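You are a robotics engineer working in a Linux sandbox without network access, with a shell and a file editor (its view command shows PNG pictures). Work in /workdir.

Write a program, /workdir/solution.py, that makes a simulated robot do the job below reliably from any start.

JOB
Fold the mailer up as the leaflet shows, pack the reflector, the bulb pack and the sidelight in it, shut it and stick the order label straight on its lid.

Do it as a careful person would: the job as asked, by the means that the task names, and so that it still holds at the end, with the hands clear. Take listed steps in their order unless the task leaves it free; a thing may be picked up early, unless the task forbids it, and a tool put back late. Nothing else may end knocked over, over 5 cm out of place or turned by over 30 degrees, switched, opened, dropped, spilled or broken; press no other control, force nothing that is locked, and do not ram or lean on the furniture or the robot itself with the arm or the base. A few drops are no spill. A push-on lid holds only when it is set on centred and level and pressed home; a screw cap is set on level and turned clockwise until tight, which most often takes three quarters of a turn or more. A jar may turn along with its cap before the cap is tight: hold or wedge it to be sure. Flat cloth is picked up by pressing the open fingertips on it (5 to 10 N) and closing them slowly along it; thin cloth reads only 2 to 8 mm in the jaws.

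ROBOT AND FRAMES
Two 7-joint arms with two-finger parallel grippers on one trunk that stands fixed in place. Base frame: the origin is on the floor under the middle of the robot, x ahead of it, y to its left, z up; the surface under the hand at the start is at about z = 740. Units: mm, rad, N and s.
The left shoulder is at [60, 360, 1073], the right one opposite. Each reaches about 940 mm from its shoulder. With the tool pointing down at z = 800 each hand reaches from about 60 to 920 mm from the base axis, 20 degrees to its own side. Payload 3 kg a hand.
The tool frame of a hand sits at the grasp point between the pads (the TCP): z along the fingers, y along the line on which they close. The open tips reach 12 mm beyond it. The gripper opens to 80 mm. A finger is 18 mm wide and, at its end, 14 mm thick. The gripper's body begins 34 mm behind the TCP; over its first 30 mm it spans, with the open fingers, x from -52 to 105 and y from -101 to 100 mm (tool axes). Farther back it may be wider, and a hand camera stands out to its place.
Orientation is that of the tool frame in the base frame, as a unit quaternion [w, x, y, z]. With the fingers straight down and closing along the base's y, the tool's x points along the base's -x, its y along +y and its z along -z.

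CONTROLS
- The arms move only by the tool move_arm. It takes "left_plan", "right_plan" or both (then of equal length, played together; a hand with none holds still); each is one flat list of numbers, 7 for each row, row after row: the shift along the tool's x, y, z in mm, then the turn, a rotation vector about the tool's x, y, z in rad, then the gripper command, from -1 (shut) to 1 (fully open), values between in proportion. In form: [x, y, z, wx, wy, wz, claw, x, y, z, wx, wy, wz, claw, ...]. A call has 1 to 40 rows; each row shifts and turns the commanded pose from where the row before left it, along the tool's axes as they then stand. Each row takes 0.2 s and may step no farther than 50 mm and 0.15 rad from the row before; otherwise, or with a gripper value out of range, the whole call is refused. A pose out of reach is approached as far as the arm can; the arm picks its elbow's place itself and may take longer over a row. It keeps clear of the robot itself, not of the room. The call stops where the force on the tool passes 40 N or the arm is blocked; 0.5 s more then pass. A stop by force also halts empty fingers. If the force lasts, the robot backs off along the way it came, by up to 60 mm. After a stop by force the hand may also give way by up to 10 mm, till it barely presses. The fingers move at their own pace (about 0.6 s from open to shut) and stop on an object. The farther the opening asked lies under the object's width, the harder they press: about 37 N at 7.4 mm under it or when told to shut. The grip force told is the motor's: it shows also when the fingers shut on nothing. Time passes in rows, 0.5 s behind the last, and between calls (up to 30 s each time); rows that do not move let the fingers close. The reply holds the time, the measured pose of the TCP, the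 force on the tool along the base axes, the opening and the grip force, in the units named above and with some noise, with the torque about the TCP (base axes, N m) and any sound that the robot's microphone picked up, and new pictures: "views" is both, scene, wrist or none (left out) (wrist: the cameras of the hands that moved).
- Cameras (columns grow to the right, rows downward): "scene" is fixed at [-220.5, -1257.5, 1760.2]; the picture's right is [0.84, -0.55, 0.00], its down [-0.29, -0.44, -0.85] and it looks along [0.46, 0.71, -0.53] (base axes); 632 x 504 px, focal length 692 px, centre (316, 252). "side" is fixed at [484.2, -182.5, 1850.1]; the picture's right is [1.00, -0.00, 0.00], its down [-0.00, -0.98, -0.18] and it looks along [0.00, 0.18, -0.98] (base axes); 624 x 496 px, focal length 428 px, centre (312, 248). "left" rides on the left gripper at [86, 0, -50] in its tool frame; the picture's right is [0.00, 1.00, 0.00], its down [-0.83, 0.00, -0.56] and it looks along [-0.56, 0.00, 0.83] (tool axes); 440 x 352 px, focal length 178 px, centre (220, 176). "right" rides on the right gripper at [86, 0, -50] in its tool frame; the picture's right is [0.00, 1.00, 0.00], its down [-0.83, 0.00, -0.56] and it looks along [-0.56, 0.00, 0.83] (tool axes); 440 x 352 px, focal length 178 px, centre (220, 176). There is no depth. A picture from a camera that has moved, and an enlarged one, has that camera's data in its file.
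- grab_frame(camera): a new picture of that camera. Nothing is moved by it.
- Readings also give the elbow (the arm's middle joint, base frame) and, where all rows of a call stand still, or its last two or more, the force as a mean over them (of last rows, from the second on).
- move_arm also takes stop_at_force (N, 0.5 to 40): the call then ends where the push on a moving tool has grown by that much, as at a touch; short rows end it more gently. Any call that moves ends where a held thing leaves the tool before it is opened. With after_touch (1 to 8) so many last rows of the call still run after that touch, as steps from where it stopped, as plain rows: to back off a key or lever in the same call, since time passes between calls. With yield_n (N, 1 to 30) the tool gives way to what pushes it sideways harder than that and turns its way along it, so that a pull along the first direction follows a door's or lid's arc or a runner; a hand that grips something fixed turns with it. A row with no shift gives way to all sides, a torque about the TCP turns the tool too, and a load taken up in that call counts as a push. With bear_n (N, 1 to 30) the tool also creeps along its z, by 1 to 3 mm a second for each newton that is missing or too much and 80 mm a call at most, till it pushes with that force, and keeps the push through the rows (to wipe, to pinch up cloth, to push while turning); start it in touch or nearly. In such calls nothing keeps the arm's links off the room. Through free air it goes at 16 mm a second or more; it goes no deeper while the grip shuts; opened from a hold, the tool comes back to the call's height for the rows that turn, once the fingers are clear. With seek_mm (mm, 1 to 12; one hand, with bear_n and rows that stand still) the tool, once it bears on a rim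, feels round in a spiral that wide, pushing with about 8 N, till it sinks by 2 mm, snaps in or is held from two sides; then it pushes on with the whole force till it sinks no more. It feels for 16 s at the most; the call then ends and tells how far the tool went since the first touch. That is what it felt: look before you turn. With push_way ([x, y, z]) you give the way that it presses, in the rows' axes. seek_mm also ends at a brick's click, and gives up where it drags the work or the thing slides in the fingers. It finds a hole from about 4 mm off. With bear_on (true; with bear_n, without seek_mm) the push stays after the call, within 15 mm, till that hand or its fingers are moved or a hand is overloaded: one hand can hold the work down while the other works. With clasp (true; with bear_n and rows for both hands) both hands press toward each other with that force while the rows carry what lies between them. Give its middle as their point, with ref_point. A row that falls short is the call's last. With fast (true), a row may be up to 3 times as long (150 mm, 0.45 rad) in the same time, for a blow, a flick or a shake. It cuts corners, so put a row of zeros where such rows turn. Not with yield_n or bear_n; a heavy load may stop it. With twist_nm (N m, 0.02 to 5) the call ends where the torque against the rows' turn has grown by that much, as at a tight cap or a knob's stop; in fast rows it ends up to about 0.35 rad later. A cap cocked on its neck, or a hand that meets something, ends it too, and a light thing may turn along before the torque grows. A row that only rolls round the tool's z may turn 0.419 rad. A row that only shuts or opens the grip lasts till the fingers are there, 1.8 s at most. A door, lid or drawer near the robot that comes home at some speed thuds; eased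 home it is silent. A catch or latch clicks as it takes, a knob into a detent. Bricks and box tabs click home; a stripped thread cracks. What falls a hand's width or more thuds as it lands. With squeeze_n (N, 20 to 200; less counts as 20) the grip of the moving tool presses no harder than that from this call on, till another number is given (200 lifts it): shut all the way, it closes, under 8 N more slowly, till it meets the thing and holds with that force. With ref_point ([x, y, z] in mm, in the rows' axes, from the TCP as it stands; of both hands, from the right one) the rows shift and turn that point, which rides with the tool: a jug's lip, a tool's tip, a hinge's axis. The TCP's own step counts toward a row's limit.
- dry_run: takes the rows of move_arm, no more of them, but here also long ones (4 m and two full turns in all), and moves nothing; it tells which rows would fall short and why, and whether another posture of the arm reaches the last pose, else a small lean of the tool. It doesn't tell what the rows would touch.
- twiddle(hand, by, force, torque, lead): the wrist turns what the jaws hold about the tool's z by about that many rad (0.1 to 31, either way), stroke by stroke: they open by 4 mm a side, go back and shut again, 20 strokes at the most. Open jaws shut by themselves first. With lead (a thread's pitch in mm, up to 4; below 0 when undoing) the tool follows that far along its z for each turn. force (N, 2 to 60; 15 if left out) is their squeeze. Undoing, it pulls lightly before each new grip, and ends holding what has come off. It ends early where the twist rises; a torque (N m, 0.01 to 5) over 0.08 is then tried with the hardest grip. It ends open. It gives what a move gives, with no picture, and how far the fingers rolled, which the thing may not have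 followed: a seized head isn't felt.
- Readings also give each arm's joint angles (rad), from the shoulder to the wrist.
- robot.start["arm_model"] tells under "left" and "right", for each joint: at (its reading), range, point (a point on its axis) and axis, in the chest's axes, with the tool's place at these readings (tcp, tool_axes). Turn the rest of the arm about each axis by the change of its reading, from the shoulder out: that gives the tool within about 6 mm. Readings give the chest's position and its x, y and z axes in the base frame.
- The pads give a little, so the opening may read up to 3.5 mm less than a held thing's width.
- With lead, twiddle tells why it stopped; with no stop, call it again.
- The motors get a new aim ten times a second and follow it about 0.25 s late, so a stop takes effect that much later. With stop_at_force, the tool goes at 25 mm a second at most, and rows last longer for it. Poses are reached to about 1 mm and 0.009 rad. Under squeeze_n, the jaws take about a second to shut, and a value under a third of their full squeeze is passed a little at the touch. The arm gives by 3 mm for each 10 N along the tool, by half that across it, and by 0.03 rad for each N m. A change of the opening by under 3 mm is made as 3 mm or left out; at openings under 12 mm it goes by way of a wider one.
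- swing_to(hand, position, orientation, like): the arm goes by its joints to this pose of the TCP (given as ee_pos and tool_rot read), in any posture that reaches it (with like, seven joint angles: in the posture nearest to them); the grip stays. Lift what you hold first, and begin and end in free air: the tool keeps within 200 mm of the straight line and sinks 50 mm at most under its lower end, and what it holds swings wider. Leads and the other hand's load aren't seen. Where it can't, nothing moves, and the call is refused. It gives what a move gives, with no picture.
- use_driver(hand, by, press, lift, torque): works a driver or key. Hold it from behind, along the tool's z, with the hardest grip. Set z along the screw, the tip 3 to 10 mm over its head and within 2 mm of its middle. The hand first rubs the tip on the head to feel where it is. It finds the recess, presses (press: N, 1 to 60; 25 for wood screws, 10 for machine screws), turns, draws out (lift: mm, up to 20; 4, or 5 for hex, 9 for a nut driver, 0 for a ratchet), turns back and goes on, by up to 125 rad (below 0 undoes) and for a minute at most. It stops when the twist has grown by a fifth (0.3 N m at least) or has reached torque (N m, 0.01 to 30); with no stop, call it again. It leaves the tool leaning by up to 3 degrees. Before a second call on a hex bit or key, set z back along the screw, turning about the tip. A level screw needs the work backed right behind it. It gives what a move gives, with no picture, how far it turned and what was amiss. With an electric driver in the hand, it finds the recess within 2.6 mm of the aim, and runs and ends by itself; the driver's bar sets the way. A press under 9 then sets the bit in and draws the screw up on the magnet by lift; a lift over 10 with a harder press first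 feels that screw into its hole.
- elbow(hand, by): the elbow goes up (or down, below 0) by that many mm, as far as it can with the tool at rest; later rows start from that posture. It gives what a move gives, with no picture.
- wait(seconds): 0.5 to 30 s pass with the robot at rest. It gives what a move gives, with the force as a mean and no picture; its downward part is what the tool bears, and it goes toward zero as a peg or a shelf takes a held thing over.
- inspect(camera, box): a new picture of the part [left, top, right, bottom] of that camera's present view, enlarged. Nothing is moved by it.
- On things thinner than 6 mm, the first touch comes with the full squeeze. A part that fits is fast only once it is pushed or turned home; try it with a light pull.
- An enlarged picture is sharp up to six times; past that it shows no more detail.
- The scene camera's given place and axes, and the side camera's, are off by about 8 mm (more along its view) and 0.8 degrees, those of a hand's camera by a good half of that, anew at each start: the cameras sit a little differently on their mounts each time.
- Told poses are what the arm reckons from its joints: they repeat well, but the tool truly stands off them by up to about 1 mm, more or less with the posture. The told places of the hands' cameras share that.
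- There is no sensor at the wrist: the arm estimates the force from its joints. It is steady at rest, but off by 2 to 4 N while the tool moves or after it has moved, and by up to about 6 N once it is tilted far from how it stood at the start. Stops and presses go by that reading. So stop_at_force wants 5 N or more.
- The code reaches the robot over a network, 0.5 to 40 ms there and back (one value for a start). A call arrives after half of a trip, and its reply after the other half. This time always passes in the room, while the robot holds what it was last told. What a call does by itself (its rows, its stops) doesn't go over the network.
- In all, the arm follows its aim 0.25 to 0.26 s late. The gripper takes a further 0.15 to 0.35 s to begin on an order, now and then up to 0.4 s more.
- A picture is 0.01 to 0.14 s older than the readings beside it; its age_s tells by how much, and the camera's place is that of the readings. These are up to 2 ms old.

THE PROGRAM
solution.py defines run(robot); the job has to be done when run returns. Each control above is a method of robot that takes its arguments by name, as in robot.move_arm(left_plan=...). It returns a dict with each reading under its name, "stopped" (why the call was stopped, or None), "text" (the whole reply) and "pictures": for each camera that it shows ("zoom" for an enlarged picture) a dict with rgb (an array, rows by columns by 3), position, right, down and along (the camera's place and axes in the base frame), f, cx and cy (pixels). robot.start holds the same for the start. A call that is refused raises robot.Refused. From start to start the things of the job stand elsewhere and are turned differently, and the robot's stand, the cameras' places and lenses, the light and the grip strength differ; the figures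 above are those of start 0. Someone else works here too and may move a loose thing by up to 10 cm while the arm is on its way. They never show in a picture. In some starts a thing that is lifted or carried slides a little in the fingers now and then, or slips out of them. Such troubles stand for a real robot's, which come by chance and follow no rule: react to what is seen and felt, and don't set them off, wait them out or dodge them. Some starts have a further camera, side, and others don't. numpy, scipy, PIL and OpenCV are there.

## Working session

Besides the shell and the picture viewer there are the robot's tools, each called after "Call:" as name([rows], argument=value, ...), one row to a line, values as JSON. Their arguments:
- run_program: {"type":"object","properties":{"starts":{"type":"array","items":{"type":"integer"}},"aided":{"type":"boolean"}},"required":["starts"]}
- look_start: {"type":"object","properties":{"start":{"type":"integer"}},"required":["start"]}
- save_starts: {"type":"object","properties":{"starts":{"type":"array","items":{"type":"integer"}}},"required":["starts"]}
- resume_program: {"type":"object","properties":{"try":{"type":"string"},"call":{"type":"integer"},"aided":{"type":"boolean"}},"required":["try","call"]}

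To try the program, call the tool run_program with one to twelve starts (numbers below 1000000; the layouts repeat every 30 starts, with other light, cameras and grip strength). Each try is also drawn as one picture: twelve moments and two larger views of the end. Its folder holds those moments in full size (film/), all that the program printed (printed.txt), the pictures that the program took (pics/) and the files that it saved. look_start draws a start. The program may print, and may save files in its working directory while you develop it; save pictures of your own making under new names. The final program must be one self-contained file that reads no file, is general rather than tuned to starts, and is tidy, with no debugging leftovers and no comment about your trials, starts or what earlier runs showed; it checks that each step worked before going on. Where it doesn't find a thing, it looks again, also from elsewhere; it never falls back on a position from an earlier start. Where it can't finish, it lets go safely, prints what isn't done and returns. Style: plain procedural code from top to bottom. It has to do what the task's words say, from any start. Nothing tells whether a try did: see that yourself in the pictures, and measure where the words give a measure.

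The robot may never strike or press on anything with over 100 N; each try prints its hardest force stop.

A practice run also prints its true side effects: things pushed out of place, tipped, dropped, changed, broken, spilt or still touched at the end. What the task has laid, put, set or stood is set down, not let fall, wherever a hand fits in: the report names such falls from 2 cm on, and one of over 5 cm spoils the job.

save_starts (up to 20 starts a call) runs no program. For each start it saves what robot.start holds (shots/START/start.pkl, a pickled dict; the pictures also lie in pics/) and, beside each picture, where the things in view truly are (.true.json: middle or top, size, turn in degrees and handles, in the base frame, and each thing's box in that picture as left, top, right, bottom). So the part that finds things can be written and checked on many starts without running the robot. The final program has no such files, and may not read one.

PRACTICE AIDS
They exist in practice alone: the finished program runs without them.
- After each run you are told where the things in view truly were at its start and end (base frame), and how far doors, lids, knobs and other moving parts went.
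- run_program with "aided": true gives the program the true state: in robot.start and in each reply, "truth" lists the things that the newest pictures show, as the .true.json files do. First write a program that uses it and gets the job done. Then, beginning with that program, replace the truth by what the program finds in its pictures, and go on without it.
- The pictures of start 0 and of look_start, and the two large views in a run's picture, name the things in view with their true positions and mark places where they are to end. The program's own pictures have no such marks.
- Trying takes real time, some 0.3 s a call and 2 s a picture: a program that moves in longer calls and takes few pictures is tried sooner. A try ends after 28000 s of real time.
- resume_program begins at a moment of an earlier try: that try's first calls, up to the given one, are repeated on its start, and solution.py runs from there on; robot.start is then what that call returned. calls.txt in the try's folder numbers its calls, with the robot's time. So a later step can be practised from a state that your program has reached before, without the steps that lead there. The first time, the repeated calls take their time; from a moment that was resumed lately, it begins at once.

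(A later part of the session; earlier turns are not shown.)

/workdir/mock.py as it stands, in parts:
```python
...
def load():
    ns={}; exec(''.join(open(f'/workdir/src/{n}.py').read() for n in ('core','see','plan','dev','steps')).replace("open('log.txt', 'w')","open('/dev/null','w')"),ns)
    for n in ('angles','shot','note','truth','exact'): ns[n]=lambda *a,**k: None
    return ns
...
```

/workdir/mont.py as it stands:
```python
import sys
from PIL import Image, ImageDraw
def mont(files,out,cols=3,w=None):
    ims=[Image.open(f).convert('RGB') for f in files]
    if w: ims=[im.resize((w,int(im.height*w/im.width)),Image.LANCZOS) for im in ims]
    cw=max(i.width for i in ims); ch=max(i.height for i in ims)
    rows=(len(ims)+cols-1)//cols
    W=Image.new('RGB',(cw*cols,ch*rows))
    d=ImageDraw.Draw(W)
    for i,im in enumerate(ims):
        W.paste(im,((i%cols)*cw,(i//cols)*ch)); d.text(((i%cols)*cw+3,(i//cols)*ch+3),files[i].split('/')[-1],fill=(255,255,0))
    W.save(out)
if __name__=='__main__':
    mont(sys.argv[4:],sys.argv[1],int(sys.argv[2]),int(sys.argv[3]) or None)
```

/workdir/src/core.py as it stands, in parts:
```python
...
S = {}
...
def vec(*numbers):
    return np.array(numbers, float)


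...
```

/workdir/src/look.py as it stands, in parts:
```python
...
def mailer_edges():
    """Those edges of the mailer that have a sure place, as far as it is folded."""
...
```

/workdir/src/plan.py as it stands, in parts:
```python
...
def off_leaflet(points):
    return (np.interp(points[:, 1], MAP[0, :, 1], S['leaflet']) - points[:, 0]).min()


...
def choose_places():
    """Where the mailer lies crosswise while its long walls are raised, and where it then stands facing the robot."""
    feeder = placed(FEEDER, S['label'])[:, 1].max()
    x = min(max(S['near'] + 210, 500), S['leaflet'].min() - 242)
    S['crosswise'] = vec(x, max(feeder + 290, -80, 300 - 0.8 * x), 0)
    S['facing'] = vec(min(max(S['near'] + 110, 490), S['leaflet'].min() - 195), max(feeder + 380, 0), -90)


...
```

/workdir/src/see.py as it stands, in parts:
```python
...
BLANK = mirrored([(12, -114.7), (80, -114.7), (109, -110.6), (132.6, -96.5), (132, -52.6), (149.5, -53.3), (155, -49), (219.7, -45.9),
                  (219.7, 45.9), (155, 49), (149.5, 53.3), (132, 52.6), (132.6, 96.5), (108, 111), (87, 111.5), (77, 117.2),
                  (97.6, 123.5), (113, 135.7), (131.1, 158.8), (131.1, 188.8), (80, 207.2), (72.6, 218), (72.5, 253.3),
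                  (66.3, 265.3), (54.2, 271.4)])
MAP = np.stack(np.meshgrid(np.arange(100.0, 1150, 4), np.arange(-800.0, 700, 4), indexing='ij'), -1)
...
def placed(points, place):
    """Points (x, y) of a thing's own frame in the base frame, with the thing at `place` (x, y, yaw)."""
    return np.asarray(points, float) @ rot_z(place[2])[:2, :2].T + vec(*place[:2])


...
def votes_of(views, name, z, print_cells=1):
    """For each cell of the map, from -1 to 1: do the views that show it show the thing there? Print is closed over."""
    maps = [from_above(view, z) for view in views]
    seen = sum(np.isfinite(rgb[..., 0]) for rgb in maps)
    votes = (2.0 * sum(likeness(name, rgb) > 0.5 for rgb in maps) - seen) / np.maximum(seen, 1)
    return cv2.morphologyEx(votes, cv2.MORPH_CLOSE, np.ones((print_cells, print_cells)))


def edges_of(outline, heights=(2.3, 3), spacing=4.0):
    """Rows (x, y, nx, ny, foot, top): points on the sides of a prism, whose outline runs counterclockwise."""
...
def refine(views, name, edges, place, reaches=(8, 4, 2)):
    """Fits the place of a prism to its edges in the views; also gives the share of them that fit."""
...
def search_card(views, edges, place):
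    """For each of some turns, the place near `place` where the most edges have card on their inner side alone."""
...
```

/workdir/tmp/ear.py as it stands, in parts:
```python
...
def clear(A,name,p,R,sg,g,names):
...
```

```bash
cd /workdir; cat src/move_things.py; cat res.sh; cat ed.py; cat tmp/verdict.sh; cat tmp/brief.sh; ls runs | tail -20
```

```text
def over_good(hand, place, z, opening):
    """The grip across a thing that lies at `place`; the hand leans a little at the limits of its reach."""
    out = place[:2] - SHOULDER[hand]
    lean = (np.clip(np.linalg.norm(out), 325, 772) - np.linalg.norm(out)) / 4.3
    R = attitude(wrap(place[2], 150 * SIDE[hand], 180), lean, heading(out))
    return lifted(placed((8, 0), (*place[:2], heading(R[:, 0]))), z + 5) - 12 * R[:, 2], R, opening


def hand_for(place):
    return 'left' if np.linalg.norm(place[:2] - SHOULDER['left']) > 295 and place[1] > -150 else 'right'


def good_edges(name, z=0.0):
    return edges_of(rounded(*GOODS[name]), vec(*GOOD_SIDES[name]) + z, 2.5)


def search_good(hand, name):
    x, y, _ = S['goods'][name]
    for camera, height in ((180, 250), (100, 300)):
        views = look_from({hand: (vec(np.clip(x + 50, 420, 720), min(y, 380), S['table'] + height), attitude(camera * SIDE[hand]), 80)})
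        place, quality = find_good(views, name)
        log('  search', name, place, quality)  # DEV
        if quality > 0.4:
            return refine(views, name, good_edges(name), place)[0]
    place, quality = find_good(look_around([hand]), name)
    if quality < 0.3:
        raise Trouble(f'the {name} was not found')
    return place


def take_good(hand, name):
    """Looks at the thing from close by and grips it; False if it isn't in the fingers then."""
    place, breadth = S['goods'][name], GOODS[name][1]
    hover = over_good(hand, place, 65, 80)
    travel(hand, hover, 110)
    order('wait', seconds=0.5)
    seen, share = refine([snapshot(hand)], name, good_edges(name), place, (14, 6, 3))
    log(f"  {name}#{S['n']}", seen.round(1), (seen - place).round(1), round(share, 2))  # DEV
    S['goods'][name] = seen if share > 0.45 else search_good(hand, name)
    if share <= 0.45 or np.linalg.norm(seen[:2] - place[:2]) > 15:
        return False
    try:
        move(hand, [over_good(hand, seen, z, breadth + 25) for z in (50, 30, 15, 6, 0)])
        grip(hand, 0)
    except Trouble:
        move(hand, [shifted(S['aim'][hand], (0, 0, 50))])
    log('   width', width(hand))  # DEV
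    if holds(hand, name):
        return True
    grip(hand, 80)
    return False


def holds(hand, name):
    return abs(width(hand) - GOODS[name][1]) < 6


def sits_well(hand, name):
    """Is the thing still in the fingers as it was taken?"""
    view, (p, R) = snapshot(hand), measured(hand)
    upright = attitude(0) @ R.T
    view.update(position=upright @ (view['position'] - p) + vec(0, 0, S['table'] + 17), axes=upright @ view['axes'])
    place, share = refine([view], name, good_edges(name), (-8, 0, 0), (24, 10, 4))
    log(f"   in hand#{S['n']}", name, place.round(1), round(share, 2), width(hand))  # DEV
    return bool(holds(hand, name) and share > 0.2 and abs(place[0] + 7) < 4.5 and abs(place[2]) < 5)


def set_down(hand, name, spot):
    """Carries the thing low over the table to `spot` and lets go of it there; searches for it if it has slipped out."""
    move(hand, way_over(hand, over_good(hand, spot, 19, 0), 36), step=30)
    S['goods'][name] = spot
    if holds(hand, name):
        worked(move, hand, [over_good(hand, spot, 0.5, 0)], step=6, jolts=0)
        grip(hand, GOODS[name][1] + 25)
    else:
        S['goods'][name] = search_good(hand, name)


def put_aside(name):
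    hand = hand_for(S['goods'][name])
    if hand == 'right':
        travel('left', (vec(430, 640, S['table'] + 300), attitude(180), 80), 300)
    others = [place[:2] for other_name, place in S['goods'].items() if other_name != name]
    spot = vec(*parking_place(S['goods'][name][:2], others, {hand, 'left'}), 0)
    if take_good(hand, name):
        set_down(hand, name, spot)
    rest(hand)


def clear_the_way():
    """Puts aside those of the goods that the folding would touch."""
    choose_places()
    log(S['crosswise'], S['facing'])  # DEV
    for _ in range(12):
        names = [name for name, place in S['goods'].items() if in_the_way(place[:2]) or hand_for(place) == 'right']
        if not names:
            return
        put_aside(max(names, key=lambda name: S['goods'][name][1]))
    raise Trouble('the goods could not be put aside')


def lay_crosswise():
    """Slides and turns the flat blank between both hands, stroke by stroke, till its front faces the robot's right."""
    for _ in range(14):
        look_at_mailer(aside=False)
        S['mailer'][2] = yaw = wrap(S['mailer'][2])
        if abs(yaw) < 4 and np.abs(S['mailer'][:2] - S['crosswise'][:2]).max() < 8:
            rest(*HANDS)
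            return True
        stroke = next_stroke(yaw) or next_stroke(yaw - 360 * np.sign(yaw))
        if not stroke:
            raise Trouble('there is no room to turn the blank')
        clasp, places = stroke
        log('stroke', clasp, places[0].round(), places[-1].round())  # DEV

        def hands_at(steps):
            return {hand: [clasp_poses(place, clasp, gap, table[hand] + z)[hand] for place, gap, z in steps] for hand in HANDS}

        travel_both(clasp_poses(places[0], clasp, 7, 10), 120)
        table = feel_table(clasp_poses(places[0], clasp, 7, 0))
        move_both(hands_at([(places[0], 6, 1.7), (places[0], 0, 1.7)]), step=2.5)
        halves = [place for a, b in zip(places, places[1:]) for place in ((a + b) / 2, b)]
        worked(move_both, hands_at([(place, 0, 1.7) for place in halves + places[-1:]]), jolts=0)
        S['mailer'] = min(halves + places, key=lambda place: np.linalg.norm(clasp_poses(place, clasp, 0, 0)['left'][0] - S['aim']['left'][0]))
        apart = S['aim']['left'][0] - S['aim']['right'][0]
        out = vec(*apart[:2], 0) / np.linalg.norm(apart)
        move_both({hand: [shifted(S['aim'][hand], out * gap * SIDE[hand] + (0, 0, z)) for gap, z in ((2, 0.3), (5, 1.5), (7, 8), (7, 90))]
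                   for hand in HANDS})
    return False
# sh res.sh run_folder n  <<< body   : builds solution.py that resumes from that state
python3 - "$1" "$2" <<'P' > /tmp/head.py
import sys, glob, base64, zlib
f = glob.glob(f'/workdir/runs/{sys.argv[1]}/**/state_{sys.argv[2]}.pkl', recursive=True)[0]
print('\n\nSTATE =', repr(base64.b64encode(zlib.compress(open(f, 'rb').read()))))
print('''
def run(robot):
    import pickle, base64, zlib
    begin(robot); aided, aim = S['aided'], S['aim']
    S.update(pickle.loads(zlib.decompress(base64.b64decode(STATE)))); S['aided'] = aided; S['quiet'] = 1
    S['cams'] = {}
    for c in ('side', 'scene'):
        try:
            S['cams'][c] = robot.grab_frame(camera=c)['pictures'][c]; S['n'] += 1
            break
        except robot.Refused:
            pass
    try:
        body()
    except Trouble as e:
        log('TROUBLE', e); print(e)


def stages(first, last=99):
    for name, stage, *args in STAGES[first:last + 1]:
        ok = tried(stage, *args); log('STAGE', name, ok); angles(); save(name)
        if not ok: break


def body():''')
P
cat /tmp/head.py > /workdir/src/main.py; cat >> /workdir/src/main.py; sh /workdir/mk.sh
def sub(f,a,b):
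    f='/workdir/src/'+f+'.py'; s=open(f).read(); assert a in s,(f,a); open(f,'w').write(s.replace(a,b,1))
def fn(f,name,new):
    import re
    f='/workdir/src/'+f+'.py'; s=open(f).read(); m=re.search(r'^def '+name+r'\(.*?(?=^\S|\Z)',s.replace('\ndef '+name,'\ndef '+name),re.S|re.M) if 0 else None
    i=s.index('\ndef '+name+'(')+1; j=re.search(r'\n\n\n\S|\Z',s[i:]).start()+i
    open(f,'w').write(s[:i]+new.strip('\n')+(s[j:] or '\n'))
# last stage and end state of each start of the latest run
k=$(ls /workdir/runs | tail -1 | cut -d_ -f1)
for d in /workdir/runs/${k}_start*; do echo "== $(basename $d) $(grep STAGE $d/log.txt | tail -1) | $(grep 'label fit' $d/log.txt | tail -1)"; grep -E "TROUBLE|False|stopped|reach|thud|search${1:+|$1}" $d/log.txt | grep -v "left the tool" | sed 's/stopped in row/STOP/; s/the force on the tool passed its limit/force/; s/; the commanded p.*//; s/out of reach, approached as far as the arm can/OOR/; s/array//g; s/np.float64//g' | cut -c1-${W:-160}; done
# brief logs of the latest run: sh tmp/brief.sh [extra regex] [start]
k=$(ls /workdir/runs | tail -1 | cut -d_ -f1)
for d in /workdir/runs/${k}_start${2:-*}; do echo "== $d"; grep -E "TROUBLE|False|unwind|stopped|reach|thud|search${1:+|$1}" $d/log.txt | sed 's/stopped in row/STOP/; s/the force on the tool passed its limit/force/; s/; the commanded p.*//; s/out of reach, approached as far as the arm can/OOR/; s/array//g; s/np.float64//g' | cut -c1-${W:-170}; done
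076_start6
077_start6
078_start2
079_start6
080_start1
080_start10
080_start11
080_start2
080_start7
080_start8
081_start2
082_start2
083_start2
084_start12
084_start13
084_start15
084_start16
084_start17
084_start18
084_start19
```

```bash
cd /workdir; for s in 12 18 19 13 16; do echo "=== $s"; awk '/SAVE the front wall/{p=1} p{print; n++} n>20{exit}' runs/084_start$s/log.txt | cut -c1-190; done
```

```text
=== 12
SAVE the front wall n=80 {'mailer': [465.31, -71.73, -0.02], 'folded': {'front wall'}}
    drift#81 r [-2.  -1.   0.1] [-2.  1.  6.]
#82 t146 r p -35 175 8 e -1.0 0.0 -4.5 F 2 0 11 w40 
#83 t146 r p -35 175 8 e -0.9 0.0 -5.8 F 1 -0 14 w40 
    drift#84 l [-0.7 -0.5 -0.4] [-4. -2.  2.]
#86 t152 l p 40 330 0 e 0.2 0.3 -1.6 F -3 3 5 w80 
    table [0.4]
#88 t155 l p 40 323 1 e -0.3 -2.9 -0.2 F 2 9 2 w79 
#89 t158 l p 41 304 43 e -0.5 -2.6 -0.8 F 3 10 2 w78 
   #90  (465, -73, 0, 0) tf=48
    drift#95 r [1.  0.6 0.6] [0. 0. 4.]
#97 t177 r p -189 -0 -2 e 0.9 0.2 -1.5 F 1 -1 6 w66 
#98 t178 r p -188 -0 -4 e 0.3 0.4 -1.7 F 2 -1 7 w66 
#99 t179 r p -188 -0 -7 e 0.2 0.3 -1.7 F 1 0 6 w66 
#100 t180 r p -188 0 -9 e 0.3 -0.2 -2.3 F -0 -1 6 w66 
    drift#101 l [0.2 0.  0.3] [2. 2. 2.]
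   #104  (412, -138, -1, 36) lfe=-8 liw=-2 low=-5 lwt=-5 tf=25
   #107  (411, -328, -16, 0) bw=2 l=2 tf=25
   #110  (411, -329, -16, 0) lfe=-8 tf=24
  look#115 [384.6 -97.6 -34.8] moved [-80.7 -25.8 -34.7] 0.19 ('err', array([-153.6,  175.1]), np.float64(-18.8))
  look#118 [ 383.5 -100.   -34. ] moved [-81.8 -28.2 -33.9] 0.18 ('err', array([-150.7,  174.6]), np.float64(-18.0))
=== 18
SAVE the front wall n=91 {'mailer': [445.24, -55.4, -0.78], 'folded': {'front wall'}}
    drift#92 r [-0.2 -0.4 -1.6] [-6.  3. -5.]
#93 t174 r p -36 175 9 e 0.1 0.1 -5.0 F 1 -2 10 w40 
    drift#94 l [ 0.6  1.  -0.6] [ 8. -0.  8.]
#96 t178 l p 40 330 1 e -0.1 0.3 -1.9 F 1 -1 5 w80 
    table [0.7]
#98 t181 l p 41 323 2 e -1.2 -2.9 -0.7 F 3 9 2 w78 
#99 t184 l p 41 303 44 e -1.1 -2.3 -1.6 F 1 7 3 w79 
   #100  (444, -56, -2, 0) tf=48
    drift#105 r [0.5 0.2 0.3] [0. 0. 0.]
    drift#111 l [ 0.7  0.1 -0.2] [ 6. -5.  3.]
   #114  (442, -110, -19, 10) lfe=-11 liw=-5 low=-7 lwt=-7 tf=24
#116 t232 l p 2 19 35 e -1.7 -3.1 -3.5 F 4 7 6 w12 
   #117  (438, -142, -28, 9) bw=-3 lfe=-11 liw=-6 llw=5 low=-7 lwt=-12 l=38 tf=23
   #120  (441, -129, -24, 9) bw=-5 lfe=-11 liw=-7 low=-11 lwt=-10 l=11 tf=21
  look#125 [ 444.1 -130.   -24.5] moved [ -1.1 -74.6 -23.7] 0.77 ('err', array([ 0.5, -0.8]), np.float64(-0.5))
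    drift#126 l [-0.2 -1.1 -0.5] [2. 2. 2.]
    drift#126 r [-0.3  1.   1.2] [-4.  0. -0.]
  unwind left [-0.2  -0.26  0.52  2.43  0.16  0.94  0.21]
  bare (-50, 0, 50) (150, 190) (3,) 1 0.0
FAILED back_wall ()
=== 19
SAVE the front wall n=87 {'mailer': [499.53, 22.08, -0.74], 'folded': {'front wall'}}
    drift#88 r [ 0.7 -0.5 -0.7] [ 3. -5. -5.]
#89 t169 r p -37 176 9 e 0.4 -0.8 -5.4 F -3 -2 9 w40 
#90 t169 r p -37 176 9 e 0.4 -0.9 -6.5 F -5 -6 12 w40 
    drift#91 l [-0.3  0.4  0.2] [ 2.  2. -3.]
#93 t175 l p 41 330 0 e -0.8 0.8 -1.5 F -1 0 9 w80 
    table [0.3]
#95 t178 l p 41 324 1 e -0.6 -3.5 -0.5 F -2 6 4 w79 
#96 t181 l p 41 304 43 e -0.7 -3.1 -0.9 F -0 8 5 w79 
   #97  (497, 21, -1, 0) tf=48
#100 t188 r p -38 172 21 e -8.0 -10.7 12.0 F -0 -2 -1 w40 q 0.5 1.0 0.7 1.9 0.7 -0.6 2.1  right hand out of reach, approached as far as the arm can: row 2 (row 2: joint 6, 7 at its end (1 is
#101 t189 r p -45 161 38 e -10.7 -13.5 13.4 F -1 -1 -1 w40 q 0.4 1.0 0.7 2.0 0.7 -0.6 2.1  right hand out of reach, approached as far as the arm can: row 1 (row 1: joint 6, 7 at its end (1 i
TROUBLE back_wall a pose is out of reach
FAILED back_wall ()
   #102  (497, 21, -1, 0) tf=24
#109 t201 l p -15 341 277 e 0.9 -0.7 1.4 F -1 0 0 w80 q -0.1 -0.3 0.1 2.5 0.0 0.9 -0.0  right hand out of reach, approached as far as the arm can: row 4 (row 4: joint 5, 6 at its end (1 is a
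#109 t201 r p -11 -307 277 e 1.4 -1.9 3.3 F -1 -1 -1 w80 q -1.6 0.6 1.8 2.3 2.9 -0.6 -0.9  right hand out of reach, approached as far as the arm can: row 4 (row 4: joint 5, 6 at its end (1 i
#110 t202 l p -14 340 279 e -0.4 0.1 -0.5 F -0 -0 0 w80 q -0.1 -0.3 0.1 2.5 0.0 0.9 -0.0  right hand out of reach, approached as far as the arm can: row 1 (row 1: joint 5, 6 at its end (1 is
#110 t202 r p -11 -307 276 e 0.7 -2.2 2.5 F -0 -1 0 w80 q -1.6 0.6 1.8 2.3 2.8 -0.6 -0.9  right hand out of reach, approached as far as the arm can: row 1 (row 1: joint 5, 6 at its end (1 is
#111 t202 l p -14 339 278 e -0.2 0.5 0.2 F -1 2 2 w80 q -0.1 -0.3 0.1 2.5 0.0 0.9 -0.0  right hand out of reach, approached as far as the arm can: row 1 (row 1: joint 5, 6 at its end (1 is a
#111 t202 r p -11 -307 275 e 1.1 -2.0 3.1 F -0 -1 0 w80 q -1.6 0.6 1.8 2.3 2.9 -0.6 -1.0  right hand out of reach, approached as far as the arm can: row 1 (row 1: joint 5, 6 at its end (1 is
=== 13
SAVE the front wall n=100 {'mailer': [615.07, -78.89, -0.81], 'folded': {'front wall'}}
    drift#101 r [ 0.4 -0.4 -0.8] [1. 3. 1.]
#102 t184 r p -37 176 9 e 0.7 -0.5 -5.3 F -0 -1 11 w40 
    drift#103 l [-0.7 -0.5 -0.6] [-2.  2. -6.]
#105 t190 l p 41 331 0 e -0.6 -0.2 -1.6 F -1 0 6 w80 
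    table [0.4]
#107 t193 l p 41 324 1 e -0.7 -3.7 0.3 F -3 9 5 w79 
#108 t196 l p 41 306 43 e -1.1 -4.3 -0.2 F 1 8 1 w79 
   #109  (615, -80, -1, 0) tf=48
    drift#114 r [ 0.6 -0.7  1.3] [ 0.  4. -2.]
#115 t214 r p -188 0 3 e -0.3 -0.0 -4.2 F -3 -3 15 w66 
    drift#116 l [-0.1 -1.1  1.6] [ 0. -0.  0.]
   #119  (611, -82, -2, 12) bw=22 lfe=-9 liw=8 low=-3 lwt=7 l=19 tf=26
#121 t241 l p 1 18 33 e -0.5 -1.5 -1.8 F -1 6 7 w12 
   #122  (617, -87, -3, 0) bw=138 fw=85 lbe=-2 lfe=-9 l=8 rbe=-2
   #125  (617, -87, -3, 0) bw=81 lfe=-9 l=8
  look#130 [616.7 -87.   -3.2] moved [ 1.6 -8.1 -2.4] 0.7 ('err', array([-0.3,  0. ]), np.float64(-0.2))
    drift#131 l [0.6 0.3 0.4] [-2.  6.  2.]
    drift#131 r [-0.8  0.4  1.2] [-6.  2. -2.]
  unwind left [-0.64 -0.4   0.85  2.46  0.36  0.98 -0.04]
  unwind right [-0.7  -0.33  0.53  2.49  0.21  0.95 -0.32]
=== 16
SAVE the front wall n=99 {'mailer': [441.84, -51.56, -0.8], 'folded': {'front wall'}}
    drift#100 r [ 0.3 -0.8 -0.8] [-4.  2.  2.]
#101 t175 r p -36 176 9 e -0.7 -0.5 -4.8 F -0 -2 14 w40 
    drift#102 l [-0.9  0.9 -0.7] [ 2. -2.  2.]
    table [-0.1]
#106 t183 l p 40 323 0 e -0.3 -2.9 0.2 F 2 6 -1 w79 
#107 t186 l p 41 303 44 e -0.9 -2.0 -1.0 F 2 7 3 w79 
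   #108  (441, -53, -1, 0) tf=50
    drift#113 r [-0.4 -1.2  0. ] [-2.  0. -4.]
#114 t205 r p -188 1 3 e -0.3 -0.8 -4.0 F 1 -2 14 w66 
#115 t205 r p -188 1 3 e -0.3 -0.8 -4.7 F 1 -2 16 w66 
    drift#116 l [0.1 0.1 1.3] [ 6.  5. -1.]
#118 t217 l p -44 196 73 e 11.4 -4.4 1.0 F -1 -4 1 w12 stopped in row 28 (right hand): the force on the tool passed its limit at 4
#118 t217 r p -187 1 4 e -1.0 -0.8 -5.9 F 2 1 2 w66 stopped in row 28 (right hand): the force on the tool passed its limit at 4
#119 t220 l p -33 161 86 e 0.4 -0.3 -0.3 F -1 -5 -2 w12 
#119 t220 r p -187 1 3 e -0.7 -1.0 -4.7 F -2 -1 21 w66 
   #120  (434, -55, 1, 12) bw=25 lfe=-9 liw=7 lwt=6 l=13 tf=30
#122 t232 l p 0 18 34 e -0.3 -1.7 -2.3 F -4 5 9 w12 
   #123  (438, -57, 0, 0) bw=139 fw=85 lbe=-3 lfe=-9 l=4 rbe=-3
   #126  (438, -57, 0, 0) bw=81 lfe=-9 l=4
  look#131 [439.2 -56.2   0.2] moved [-2.6 -4.7  1. ] 0.55 ('err', array([1.2, 0.8]), np.float64(0.2))
```

```bash
cd /workdir; for d in runs/07[45]_start* runs/080_start* runs/084_start*; do echo "$d $(grep -o "near [0-9.]* end [0-9.]* far [0-9.]*" $d/log.txt | head -1) $(grep -m1 'SAVE the front\|SAVE front' $d/log.txt | grep -o "\[[^]]*\]" | head -1)"; done; ls runs/084_start12 runs/084_start12/film | head -40
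```

```text
runs/074_start14 near 204.0 end 448.0 far 688.0 [444.79, -55.84, -0.05]
runs/074_start5 near 452.0 end 648.0 far 1000.0 [663.19, 56.45, -0.27]
runs/074_start9 near 204.0 end 596.0 far 708.0 [465.71, -66.72, -0.75]
runs/075_start0 near 452.0 end 548.0 far 912.0 [662.32, 6.66, -0.3]
runs/075_start1 near 300.0 end 496.0 far 736.0 
runs/075_start2 near 352.0 end 548.0 far 840.0 [562.2, -60.93, -0.05]
runs/075_start3 near 304.0 end 496.0 far 788.0 [514.21, -79.41, -0.74]
runs/075_start4 near 352.0 end 644.0 far 820.0 [559.52, -30.62, -1.4]
runs/075_start6 near 252.0 end 596.0 far 712.0 [469.88, -52.91, -1.03]
runs/080_start1 near 300.0 end 496.0 far 736.0 [496.4, -77.75, -0.83]
runs/080_start10 near 252.0 end 496.0 far 768.0 [499.01, -54.01, -0.37]
runs/080_start11 near 300.0 end 600.0 far 756.0 [509.63, -46.08, -0.39]
runs/080_start2 near 352.0 end 548.0 far 840.0 [562.11, -61.16, 0.0]
runs/080_start7 near 208.0 end 448.0 far 704.0 [461.71, -68.53, -0.08]
runs/080_start8 near 304.0 end 544.0 far 772.0 [512.84, -78.92, -1.12]
runs/084_start12 near 304.0 end 548.0 far 708.0 [465.31, -71.73, -0.02]
runs/084_start13 near 404.0 end 596.0 far 860.0 [615.07, -78.89, -0.81]
runs/084_start15 near 252.0 end 548.0 far 732.0 [490.32, -51.13, -0.5]
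runs/084_start16 near 204.0 end 448.0 far 684.0 [441.84, -51.56, -0.8]
runs/084_start17 near 252.0 end 648.0 far 704.0 [461.48, 36.42, -0.85]
runs/084_start18 near 300.0 end 496.0 far 688.0 [445.24, -55.4, -0.78]
runs/084_start19 near 256.0 end 596.0 far 752.0 [499.53, 22.08, -0.74]
runs/084_start12:
calls.txt
film
film.png
log.txt
pics
printed.txt
solution.py
state_16.pkl
state_27.pkl
state_80.pkl

runs/084_start12/film:
00_0s.png
01_22s.png
02_41s.png
03_61s.png
04_78s.png
05_96s.png
06_118s.png
07_144s.png
08_175s.png
09_202s.png
10_241s.png
11_280s.png
```

```bash
cd /workdir; python3 - <<'E'
import pickle,glob,json,numpy as np
for s in range(20):
    f=glob.glob(f'shots/{s}/pics/*scene*.true.json')
    if not f: continue
    T=json.load(open(f[0])); T=T if isinstance(T,list) else T.get('things',T)
    T={t['name']:t for t in T}
    if s==0: print([ (k,list(v.keys())) for k,v in T.items() if 'leaf' in k or 'feed' in k], list(T))
    print(s, *[(k[:8], [round(x) for x in T[k]['centre']], round(T[k]['yaw']), T[k].get('size')) for k in T if 'leaf' in k or 'feeder' in k])
E
python3 mont.py tmp/a.png 2 800 runs/084_start18/film/05_*.png runs/084_start18/film/06_*.png; ls runs/084_start18/film
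```

```text
[('label feeder', ['name', 'centre', 'size', 'yaw', 'tilt', 'foot_top_z', 'box'])] ['mailer', 'reflector', 'mailer inside', 'bulb pack', 'sidelight', 'order label', 'mailer right lid wing', 'mailer right back ear', 'mailer right inner wall', 'label feeder', 'mailer left back ear', 'mailer left inner wall', 'mailer right wall top', 'mailer left wall top', 'mailer left lid wing', 'mailer tuck flap']
0 ('label fe', [567, -380, 777], -121, [120.0, 118.0, 75.0])
1 ('label fe', [427, -547, 777], -52, [120.0, 118.0, 75.0])
2 ('label fe', [668, -416, 777], -87, [120.0, 118.0, 75.0])
3 ('label fe', [551, -510, 777], -90, [120.0, 118.0, 75.0])
4
5 ('label fe', [573, -308, 777], -99, [120.0, 118.0, 75.0])
6 ('label fe', [616, -409, 777], -88, [120.0, 118.0, 75.0])
7
8
9
10 ('label fe', [518, -437, 777], -118, [120.0, 118.0, 75.0])
11 ('label fe', [583, -429, 777], -114, [120.0, 118.0, 75.0])
12
13 ('label fe', [574, -461, 777], -78, [120.0, 118.0, 75.0])
14 ('label fe', [406, -554, 777], -75, [120.0, 118.0, 75.0])
15 ('label fe', [437, -432, 777], -114, [120.0, 118.0, 75.0]) ('leaflet', [846, -160, 873], -83, [420.0, 193.0, 265.0])
16
17 ('leaflet', [832, 0, 873], -103, [420.0, 193.0, 265.0]) ('label fe', [525, -332, 777], -71, [120.0, 118.0, 75.0])
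18 ('label fe', [592, -455, 777], -70, [120.0, 118.0, 75.0])
19 ('label fe', [613, -363, 777], -122, [120.0, 118.0, 75.0])
00_0s.png
01_31s.png
02_56s.png
03_75s.png
04_105s.png
05_136s.png
06_172s.png
07_219s.png
08_274s.png
09_323s.png
10_411s.png
11_504s.png
```

View /workdir/tmp/a.png

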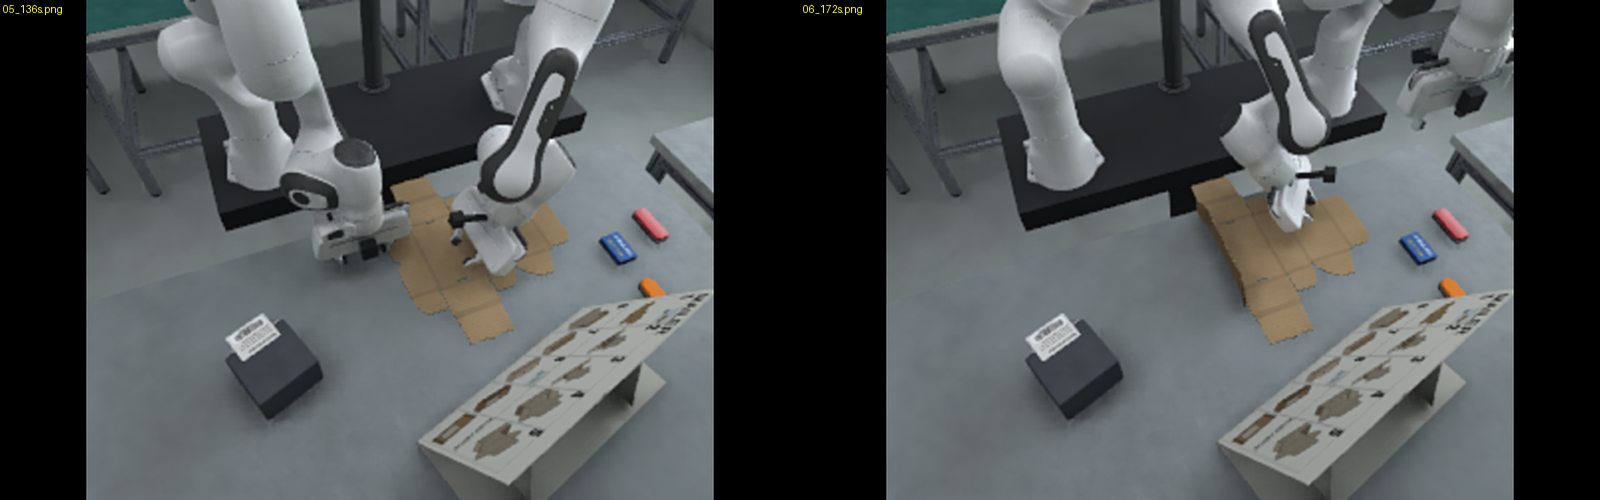

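```bash
cd /workdir; cat > tmp/room.py <<'E'
import pickle,glob,re,sys,numpy as np
src=''.join(open(f'src/{n}.py').read() for n in 'core see plan'.split()); exec(src)
np.set_printoptions(precision=0,suppress=True,linewidth=200)
D={}
for d in sorted(glob.glob('runs/0[78]*_start*')):
    fs=sorted(glob.glob(d+'/state_*.pkl'),key=lambda f:int(re.findall(r'\d+',f)[-1]))
    if fs and int(re.findall(r'\d+',fs[0])[-1])<20: D[int(d.split('start')[1])]=fs[0]
for s,f in sorted(D.items()):
    S.clear(); S.update(pickle.load(open(f,'rb'))); choose_places()
    L=S['leaflet']; ys=MAP[0,:,1]; ok=L<1500
    c=S['crosswise']; o=edges_of(BLANK,spacing=8)[:,:2]
    gap=off_leaflet(placed(o,c))
    print(s,'near',S['near'],'y',ys[ok][[0,-1]],'x',np.interp([-300,-200,-100,0,100,200,300],ys,L)-S['near'],'cross',c[:2],'rel',c[0]-S['near'],'gap',round(gap),'max rel',round(c[0]-S['near']+gap-20),'facing',S['facing'][:2]-(S['near'],0))
E
python3 tmp/room.py
```

```text
12 near 304.0 y [-336.  160.] x [ 508.  480.  452.  424.  404. 1696. 1696.] cross [466. -73.] rel 162.0 gap 50 max rel 192 facing [186.   0.]
13 near 404.0 y [-216.  272.] x [1596.  504.  460.  476.  492.  508. 1596.] cross [614. -80.] rel 210.0 gap 26 max rel 216 facing [110.   0.]
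15 near 252.0 y [-476.   72.] x [ 520.  504.  492.  480. 1748. 1748. 1748.] cross [490. -52.] rel 238.0 gap 26 max rel 244 facing [238.  38.]
16 near 204.0 y [-344.  168.] x [ 580.  480.  500.  516.  532. 1796. 1796.] cross [442. -54.] rel 238.0 gap 42 max rel 260 facing [285.   0.]
17 near 252.0 y [-236.  268.] x [1748.  460.  460.  484.  508.  532. 1748.] cross [462.  36.] rel 210.0 gap 54 max rel 244 facing [238. 126.]
18 near 300.0 y [-284.  200.] x [1700.  476.  444.  420.  388.  812. 1700.] cross [446. -57.] rel 146.0 gap 57 max rel 183 facing [190.   2.]
19 near 256.0 y [-216.  292.] x [1744.  512.  508.  504.  500.  496. 1744.] cross [500.  22.] rel 244.0 gap 36 max rel 260 facing [234. 112.]
```

```bash
cd /workdir; awk '/SAVE the front wall/{p=1} p{n++; if(n>22 && n<75) print}' runs/084_start12/log.txt | sed 's/stopped in row/STOP/; s/the force on the tool passed its limit/force/; s/hand out of reach, approached as far as the arm can/OOR/' | cut -c1-150; sed -n 1,200p tmp/m2.py | head -80
```

```text
TROUBLE back_wall the mailer was not found
FAILED back_wall ()
   #122  (411, -329, -16, 0) fw=85 lfe=-8 tf=24
    drift#125 l [0.  0.1 0. ] [-2. -4.  4.]
    drift#125 r [2.3 0.5 0.2] [-4. -4.  4.]
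  look#128 [384.4 -97.4 -34.8] moved [-80.9 -25.7 -34.8] 0.19 ('err', array([-154.,  175.]), np.float64(-18.8))
  look#131 [383.  -99.5 -34. ] moved [-82.3 -27.8 -34. ] 0.19 ('err', array([-151.6,  174.5]), np.float64(-18.0))
  look#134 [ 382.4 -102.4  -33.1] moved [-82.9 -30.7 -33.1] 0.19 ('err', array([-147.8,  174.2]), np.float64(-17.1))
TROUBLE look_at_mailer the mailer was not found
#135 t249 r p -34 167 118 e -2.4 7.8 -7.2 F 0 -0 1 w40 q 0.1 0.7 0.9 2.4 0.7 -0.6 2.1  right OOR: row 20 (row 20: joint 6, 7 at its end (1 is at the s
#136 t249 r p -34 170 110 e -2.9 4.6 -31.0 F 0 -2 -0 w40 q 0.1 0.7 0.9 2.4 0.7 -0.6 2.1  right OOR: row 1 (row 1: joint 6, 7 at its end (1 is at the s
#137 t250 r p -33 172 100 e -2.6 0.5 -21.7 F 1 -0 0 w40 q 0.1 0.7 0.9 2.3 0.7 -0.6 2.1  right OOR: row 1 (row 1: joint 6, 7 at its end (1 is at the sh
TROUBLE back_wall a pose is out of reach
FAILED back_wall ()
   #138  (411, -329, -16, 0) tf=24
#142 t254 r p -54 140 168 e -0.3 0.3 27.0 F 1 -0 -1 w55 q -0.1 0.5 1.1 2.5 0.8 -0.5 2.1  right OOR: row 2 (row 2: the arm would meet the other arm; sh
#143 t255 r p -54 140 167 e -0.2 0.2 32.6 F 1 -0 -1 w55 q -0.1 0.5 1.1 2.5 0.8 -0.5 2.1  right OOR: row 1 (row 1: the arm would meet the other arm; sh
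#144 t256 r p -54 140 167 e -0.2 0.1 32.6 F 1 -0 -1 w55 q -0.1 0.5 1.1 2.5 0.8 -0.5 2.1  right OOR: row 1 (row 1: the arm would meet the other arm; sh
TROUBLE withdraw a pose is out of reach
#145 t256 l p -85 150 327 e -0.4 0.4 0.8 F 1 4 -2 w80 q 0.2 -0.4 0.5 2.4 0.2 1.1 0.5  right OOR: row 1 (row 1: the arm would meet the other arm; short
#145 t256 r p -54 140 167 e -0.0 0.1 37.8 F 1 -0 -1 w55 q -0.1 0.5 1.1 2.5 0.8 -0.5 2.1  right OOR: row 1 (row 1: the arm would meet the other arm; sh
#146 t257 l p -68 181 319 e 0.6 0.5 0.5 F 2 1 -1 w80 q 0.1 -0.4 0.5 2.5 0.2 1.1 0.5  right OOR: row 1 (row 1: the arm would meet the other arm; short 
#146 t257 r p -54 140 191 e 0.4 -0.2 14.4 F 1 -1 -1 w55 q -0.1 0.4 1.2 2.5 0.9 -0.4 2.1  right OOR: row 1 (row 1: the arm would meet the other arm; sh
#147 t258 l p -56 195 320 e 25.7 49.7 -16.6 F 3 3 -0 w80 STOP 2 (right hand): force at 47
#147 t258 r p -52 139 201 e -2.5 1.5 41.9 F 2 -3 0 w55 STOP 2 (right hand): force at 47
TROUBLE get_clear the arm met something
#148 t259 l p -55 188 334 e -15.3 -16.0 -39.7 F 1 1 2 w80 q 0.1 -0.5 0.4 2.5 0.3 1.0 0.4 STOP 2 (right hand): force at 52 left OOR: row 2 (row 2: the 
#148 t259 r p -54 135 217 e 2.4 3.2 52.8 F 0 -2 -4 w55 q 0.2 0.1 0.8 2.5 1.1 -0.0 2.0 STOP 2 (right hand): force at 52 left OOR: row 2 (row 2: the arm
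#149 t260 l p -56 194 330 e -0.4 0.6 -10.3 F -5 -0 25 w80 q 0.1 -0.4 0.4 2.5 0.2 1.1 0.4  right OOR: row 1 (row 1: joint 7 at its end (1 is at the sho
#149 t260 r p -55 136 216 e 2.7 2.2 19.5 F 6 1 -24 w55 q 0.5 0.1 0.5 2.5 1.0 -0.0 2.1  right OOR: row 1 (row 1: joint 7 at its end (1 is at the should
#150 t262 l p -56 187 326 e -14.4 -15.1 -31.8 F 0 3 -4 w80 q 0.8 -0.4 -0.2 2.5 -0.1 1.0 0.6 STOP 1 (right hand): force at 57 left OOR: row 1 (row 1: t
#150 t262 r p -51 133 219 e -2.2 4.6 24.1 F 6 -3 1 w55 q 0.5 0.1 0.5 2.5 1.1 0.0 2.1 STOP 1 (right hand): force at 57 left OOR: row 1 (row 1: the arm 
TROUBLE look_at_mailer a pose is out of reach
#151 t264 r p -53 141 198 e 6.5 5.4 -15.1 F 1 0 -0 w40 q 0.4 0.2 0.7 2.4 1.4 -0.1 1.8  right OOR: row 2 (row 2: the arm would meet the other arm; shor
#152 t266 r p -38 168 130 e 1.2 7.4 -18.7 F 0 -1 0 w40 q 0.1 0.7 1.0 2.4 0.8 -0.6 2.1  right OOR: row 3 (row 3: joint 6, 7 at its end (1 is at the sho
#153 t267 r p -36 170 122 e -0.8 2.0 -18.1 F 1 -1 1 w40 q 0.1 0.7 1.0 2.4 0.8 -0.6 2.1  right OOR: row 1 (row 1: joint 6, 7 at its end (1 is at the sh
TROUBLE back_wall a pose is out of reach
FAILED back_wall ()
   #154  (411, -329, -16, 0) tf=24
#158 t272 l p -52 186 346 e -3.5 0.1 -19.9 F 2 1 -0 w80 STOP 4 (right hand): force at 40
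#158 t272 r p -58 134 219 e -0.4 3.0 51.4 F -0 -1 -2 w55 STOP 4 (right hand): force at 40
#159 t273 l p -53 185 346 e -2.7 1.5 -20.1 F 2 -0 3 w80 STOP 2 (right hand): force at 42
#159 t273 r p -60 132 220 e 1.7 4.9 50.8 F 1 0 -3 w55 STOP 2 (right hand): force at 42
#160 t274 l p -53 182 347 e -2.9 3.9 -21.8 F 1 1 1 w80 STOP 2 (right hand): force at 44
#160 t274 r p -61 130 222 e 2.4 6.9 48.9 F 2 -0 -1 w55 STOP 2 (right hand): force at 44
TROUBLE withdraw the arm met something
#161 t275 l p -51 182 362 e 28.8 62.4 -42.3 F 5 -0 -1 w80 STOP 3 (right hand): force at 40
#161 t275 r p -63 127 238 e 6.7 -21.3 41.8 F 0 -1 -3 w55 STOP 3 (right hand): force at 40
#162 t275 l p -49 185 365 e 27.3 59.8 -45.1 F 3 1 1 w80 STOP 2 (right hand): force at 40
#162 t275 r p -64 126 241 e 7.5 -20.5 38.9 F 1 -1 -2 w73 STOP 2 (right hand): force at 40
#163 t276 l p -47 188 367 e 25.7 56.6 -46.8 F 1 -0 -1 w80 STOP 2 (right hand): force at 40
#163 t276 r p -65 126 243 e 8.5 -21.0 36.6 F 1 -1 -0 w78 STOP 2 (right hand): force at 40
# travel moves against the mailer's panels
import sys; sys.path.insert(0,'/workdir')
import mock, numpy as np, geo, inspect
from geo import V
def load():
    ns={}; exec(''.join(open(f'/workdir/src/{n}.py').read() for n in ('core','see','plan','dev','look','move_things','steps','job')).replace("open('log.txt', 'w')","open('/dev/null','w')"),ns)
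    for n in ('angles','shot','note','truth','exact','goods','lab','snapshot','tab','true_error'): ns[n]=lambda *a,**k: None
    ns['lock0']=ns['lock_side_wall']; ns['lock_side_wall']=lambda h: ns['lock0'](h) or True
    ns['sits_well']=lambda *a: True; ns['find_good']=lambda *a: (ns['S']['mailer'],1); ns['lay_crosswise']=lambda: True
    ns['refine']=lambda v,n,e,p,*a: (np.array(p,float),1.0); ns['is_bare']=lambda *a: True; ns['holds']=lambda *a: True
    return ns
mock.load=load
B=V(*map(float,sys.argv[1:3]),0); A=V(*map(float,sys.argv[3:5]),-90); Lb=V(*map(float,sys.argv[5:8]))
ns,m=mock.start(B,True); S=ns['S']; S.update(crosswise=B,facing=A,label=Lb,goods={g:V(480+90*i,A[1]+370,0) for i,g in enumerate(ns['GOODS'])})
C=[{},{}]
def upd(**k):
    for i in (0,1): C[i].update({n:(v[i] if isinstance(v,tuple) else v) for n,v in k.items()})
L=lambda a:'LR'[a[0]=='right']
after={'fold_front_wall':lambda a:upd(front=85),'lift_flap_edge':lambda a:upd(flap=25),'raise_back_wall':lambda a:upd(back=(62,88)),
 'fold_front_ear':lambda a:upd(**{'ef'+L(a):92}),'fold_back_ear':lambda a:upd(**{'eb'+L(a):80}),
 'fold_side_wall':lambda a:upd(back=90,lid=(-8,6),**{'o'+L(a):90,'t'+L(a):90,'i'+L(a):90,'eb'+L(a):90}),
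 'fold_wing':lambda a:upd(**{'w'+L(a):92}),'shut_lid':lambda a:upd(lid=90,flap=90)}
cur=[]
for n,f in after.items():
    def w(*a,g=ns[n],f=f,n=n):
        cur.append((f,a)); r=g(*a); f(a); cur.pop(); return r
    ns[n]=w
mv=m.move_arm
def move_arm(**k):
    names=[f.function for f in inspect.stack()]
    if 'withdraw' in names and cur: cur[-1][0](cur[-1][1])
    n0=len(m.trace); r=mv(**k)
    if set(names)&{'travel_both','look_from','withdraw','let_go_box','let_go_front_wall','get_clear'}:
        x,y,yaw=S['mailer']; Q=geo.Rz(-yaw); worst=(99,)
        for i,T in enumerate(m.trace[n0:]):
            for h in T:
                if h+'_plan' not in k: continue
                p,R,g=T[h]; p=Q@(p-V(x,y,740)); R=Q@R
                if np.linalg.norm(p[:2])>420 or p[2]>330: continue
                for A_ in C:
                    rep=[e for e in geo.report(A_,p,R,g,10) if e[1]!='table']
                    if rep: worst=min(worst,(*rep[0],h[0],f'row {i+1}/{len(m.trace)-n0}'))
        if worst[0]<8: print('   near',[n for n in names[1:8] if n not in('order','move_both','move','travel_both','w')][:3],worst)
    return r
m.move_arm=move_arm
for name,stage,*args in ns['STAGES']:
    print('--',name); stage(*args)
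print(m.t)
```

```bash
cd /workdir; cat > tmp/srch.py <<'E'
import pickle,glob,re,sys,time,numpy as np
src=''.join(open(f'src/{n}.py').read() for n in 'core see plan look'.split()); exec(src)
np.set_printoptions(precision=1,suppress=True,linewidth=200); np.seterr(all='ignore')
rng=np.random.default_rng(0)
for d in sys.argv[1:]:
  for f in sorted(glob.glob(f'runs/{d}/state_*.pkl'),key=lambda f:int(re.findall(r'\d+',f)[-1]))[2:]:
    S.clear(); S.update(pickle.load(open(f,'rb'))); views=S['views']; edges=mailer_edges(); true=vec(*S['mailer'])
    base=refine(views,'card',edges,true); out=[]
    blob=votes_of(views,'card',20)>0; blob&=MAP[...,0]<S['leaflet']
    mid=np.median(MAP[blob],0)-true[:2]
    for k in range(2):
        g=true+rng.uniform(-1,1,3)*(90,90,25); t=time.time()
        p0,s0=refine(views,'card',edges,g)
        fits=[refine(views,'card',edges,x) for x in search_card(views,edges[::2],g)]
        p,s=max(fits,key=lambda f:f[1]); second=max([b for a,b in fits if np.abs(a-p).max()>6]+[0])
        out+=[f'| first {s0:.2f} err {p-true} {s:.2f} 2nd {second:.2f} {time.time()-t:.1f}s']
    print(f[5:-4],len(views),sorted(w[0] for w in S['folded']),round(base[1],2),mid.round(),*out)
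E
python3 tmp/srch.py 084_start13 084_start16
```

```text
084_start13/state_100 2 ['f'] 0.87 [-7. 51.] | first 0.05 err [-0.  0. -0.] 0.87 2nd 0.31 1.2s | first 0.07 err [-0.  0. -0.] 0.87 2nd 0.15 1.3s
084_start13/state_134 2 ['b', 'f'] 0.7 [15.  3.] | first 0.09 err [-0. -0. -0.] 0.70 2nd 0.42 0.7s | first 0.04 err [-0. -0. -0.] 0.70 2nd 0.11 0.7s
084_start13/state_168 2 ['b', 'f'] 0.99 [83.  4.] | first 0.03 err [ 0.  0. -0.] 0.99 2nd 0.22 0.7s | first 0.07 err [ 0. -0. -0.] 0.99 2nd 0.39 0.7s
084_start13/state_192 2 ['b', 'f'] 1.0 [79.  0.] | first 0.95 err [ 0.  0. -0.] 1.00 2nd 0.25 0.7s | first 0.13 err [ 0. -0. -0.] 1.00 2nd 0.41 0.7s
084_start13/state_232 2 ['b', 'f', 'l'] 0.99 [ 69. -24.] | first 0.98 err [ 0. -0. -0.] 0.99 2nd 0.41 0.6s | first 0.00 err [ 0.  -0.1 -0. ] 0.99 2nd 0.46 0.6s
084_start13/state_272 2 ['b', 'f', 'l', 'r'] 0.97 [107.  -1.] | first 0.95 err [-0. -0.  0.] 0.97 2nd 0.19 0.6s | first 0.39 err [ 0.  -0.1  0. ] 0.98 2nd 0.35 0.6s
084_start13/state_295 1 ['b', 'f', 'l', 'r'] 0.78 [ 75. -25.] | first 0.00 err [-2.8  0.4 -0.1] 0.80 2nd 0.34 0.3s | first 0.16 err [-2.7  0.4 -0.1] 0.80 2nd 0.15 0.3s
084_start13/state_318 1 ['b', 'f', 'l', 'r'] 0.79 [88. 15.] | first 0.06 err [-2.8 -1.5 -0. ] 0.81 2nd 0.56 0.4s | first 0.06 err [-2.8 -1.5 -0.1] 0.81 2nd 0.24 0.4s
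084_start13/state_348 1 ['b', 'f', 'l', 'r'] 0.83 [87. -7.] | first 0.03 err [-2.9 -0.9 -0.1] 0.84 2nd 0.19 0.4s | first 0.00 err [-2.9 -0.9 -0. ] 0.85 2nd 0.16 0.3s
084_start13/state_366 2 ['b', 'f', 'l', 'r'] 0.94 [113. -27.] | first 0.01 err [ 0.1 -0.  -0. ] 0.95 2nd 0.34 0.5s | first 0.09 err [ 0.  -0.1 -0. ] 0.95 2nd 0.34 0.5s
084_start13/state_384 2 ['b', 'f', 'l', 'r'] 0.91 [88. -2.] | first 0.33 err [-0. -0.  0.] 0.91 2nd 0.52 0.6s | first 0.36 err [-0. -0.  0.] 0.92 2nd 0.18 0.6s
084_start13/state_419 2 ['b', 'f', 'l', 'l', 'r'] 0.98 [18.  1.] | first 0.09 err [-0. -0. -0.] 0.99 2nd 0.29 0.6s | first 0.06 err [-0. -0. -0.] 0.99 2nd 0.38 0.7s
084_start13/state_464 2 ['b', 'f', 'l', 'l', 'r'] 0.98 [-6. 21.] | first 0.32 err [-0.  0.  0.] 0.98 2nd 0.30 0.7s | first 0.97 err [0. 0. 0.] 0.98 2nd 0.38 0.6s
084_start16/state_99 2 ['f'] 0.82 [-2. 56.] | first 0.11 err [ 0. -0.  0.] 0.82 2nd 0.13 1.2s | first 0.18 err [-0. -0.  0.] 0.82 2nd 0.12 1.2s
084_start16/state_133 2 ['b', 'f'] 0.55 [25.  4.] | first 0.13 err [ 0. -0. -0.] 0.55 2nd 0.21 0.7s | first 0.05 err [-0.  0. -0.] 0.55 2nd 0.22 0.7s
084_start16/state_166 2 ['b', 'f'] 0.98 [44. 13.] | first 0.05 err [-0. -0. -0.] 0.98 2nd 0.22 0.7s | first 0.06 err [-0.  0.  0.] 0.98 2nd 0.38 0.7s
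084_start16/state_190 2 ['b', 'f'] 0.99 [35.  5.] | first 0.40 err [-0. -0. -0.] 0.99 2nd 0.43 0.8s | first 0.97 err [-0.  0. -0.] 0.99 2nd 0.43 0.7s
084_start16/state_230 2 ['b', 'f', 'l'] 0.99 [ 69. -20.] | first 0.14 err [ 0. -0. -0.] 0.99 2nd 0.48 0.7s | first 0.99 err [ 0. -0. -0.] 0.99 2nd 0.29 0.6s
084_start16/state_270 2 ['b', 'f', 'l', 'r'] 0.98 [104.  -1.] | first 0.00 err [-0.  -0.1  0. ] 0.99 2nd 0.24 0.6s | first 0.00 err [0. 0. 0.] 0.99 2nd 0.55 0.5s
084_start16/state_293 1 ['b', 'f', 'l', 'r'] 0.89 [ 95. -39.] | first 0.24 err [-2.  -0.3 -1.1] 0.89 2nd 0.09 0.3s | first 0.00 err [-2.  -0.3 -1.1] 0.90 2nd 0.14 0.3s
084_start16/state_316 1 ['b', 'f', 'l', 'r'] 0.88 [106.  16.] | first 0.24 err [-3.3 -1.8  0. ] 0.89 2nd 0.16 0.4s | first 0.00 err [-3.3 -1.8  0. ] 0.89 2nd 0.23 0.3s
084_start16/state_340 1 ['b', 'f', 'l', 'r'] 0.89 [110. -16.] | first 0.08 err [-3.4 -1.4 -0. ] 0.90 2nd 0.29 0.4s | first 0.00 err [-3.4 -1.4 -0. ] 0.90 2nd 0.16 0.3s
084_start16/state_358 2 ['b', 'f', 'l', 'r'] 0.97 [111. -24.] | first 0.34 err [-0. -0. -0.] 0.97 2nd 0.19 0.6s | first 0.36 err [ 0.  -0.1  0. ] 0.97 2nd 0.19 0.6s
084_start16/state_376 2 ['b', 'f', 'l', 'r'] 0.93 [91. -4.] | first 0.17 err [0. 0. 0.] 0.94 2nd 0.36 0.6s | first 0.34 err [-0. -0. -0.] 0.93 2nd 0.19 0.6s
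084_start16/state_412 2 ['b', 'f', 'l', 'l', 'r'] 1.0 [16.  1.] | first 0.41 err [-0. -0.  0.] 1.00 2nd 0.37 0.7s | first 0.16 err [-0. -0.  0.] 1.00 2nd 0.30 0.7s
084_start16/state_456 2 ['b', 'f', 'l', 'l', 'r'] 0.99 [-8. 17.] | first 0.14 err [-0.  0.  0.] 0.99 2nd 0.36 0.7s | first 0.55 err [-0. -0.  0.] 0.99 2nd 0.17 0.6s
```

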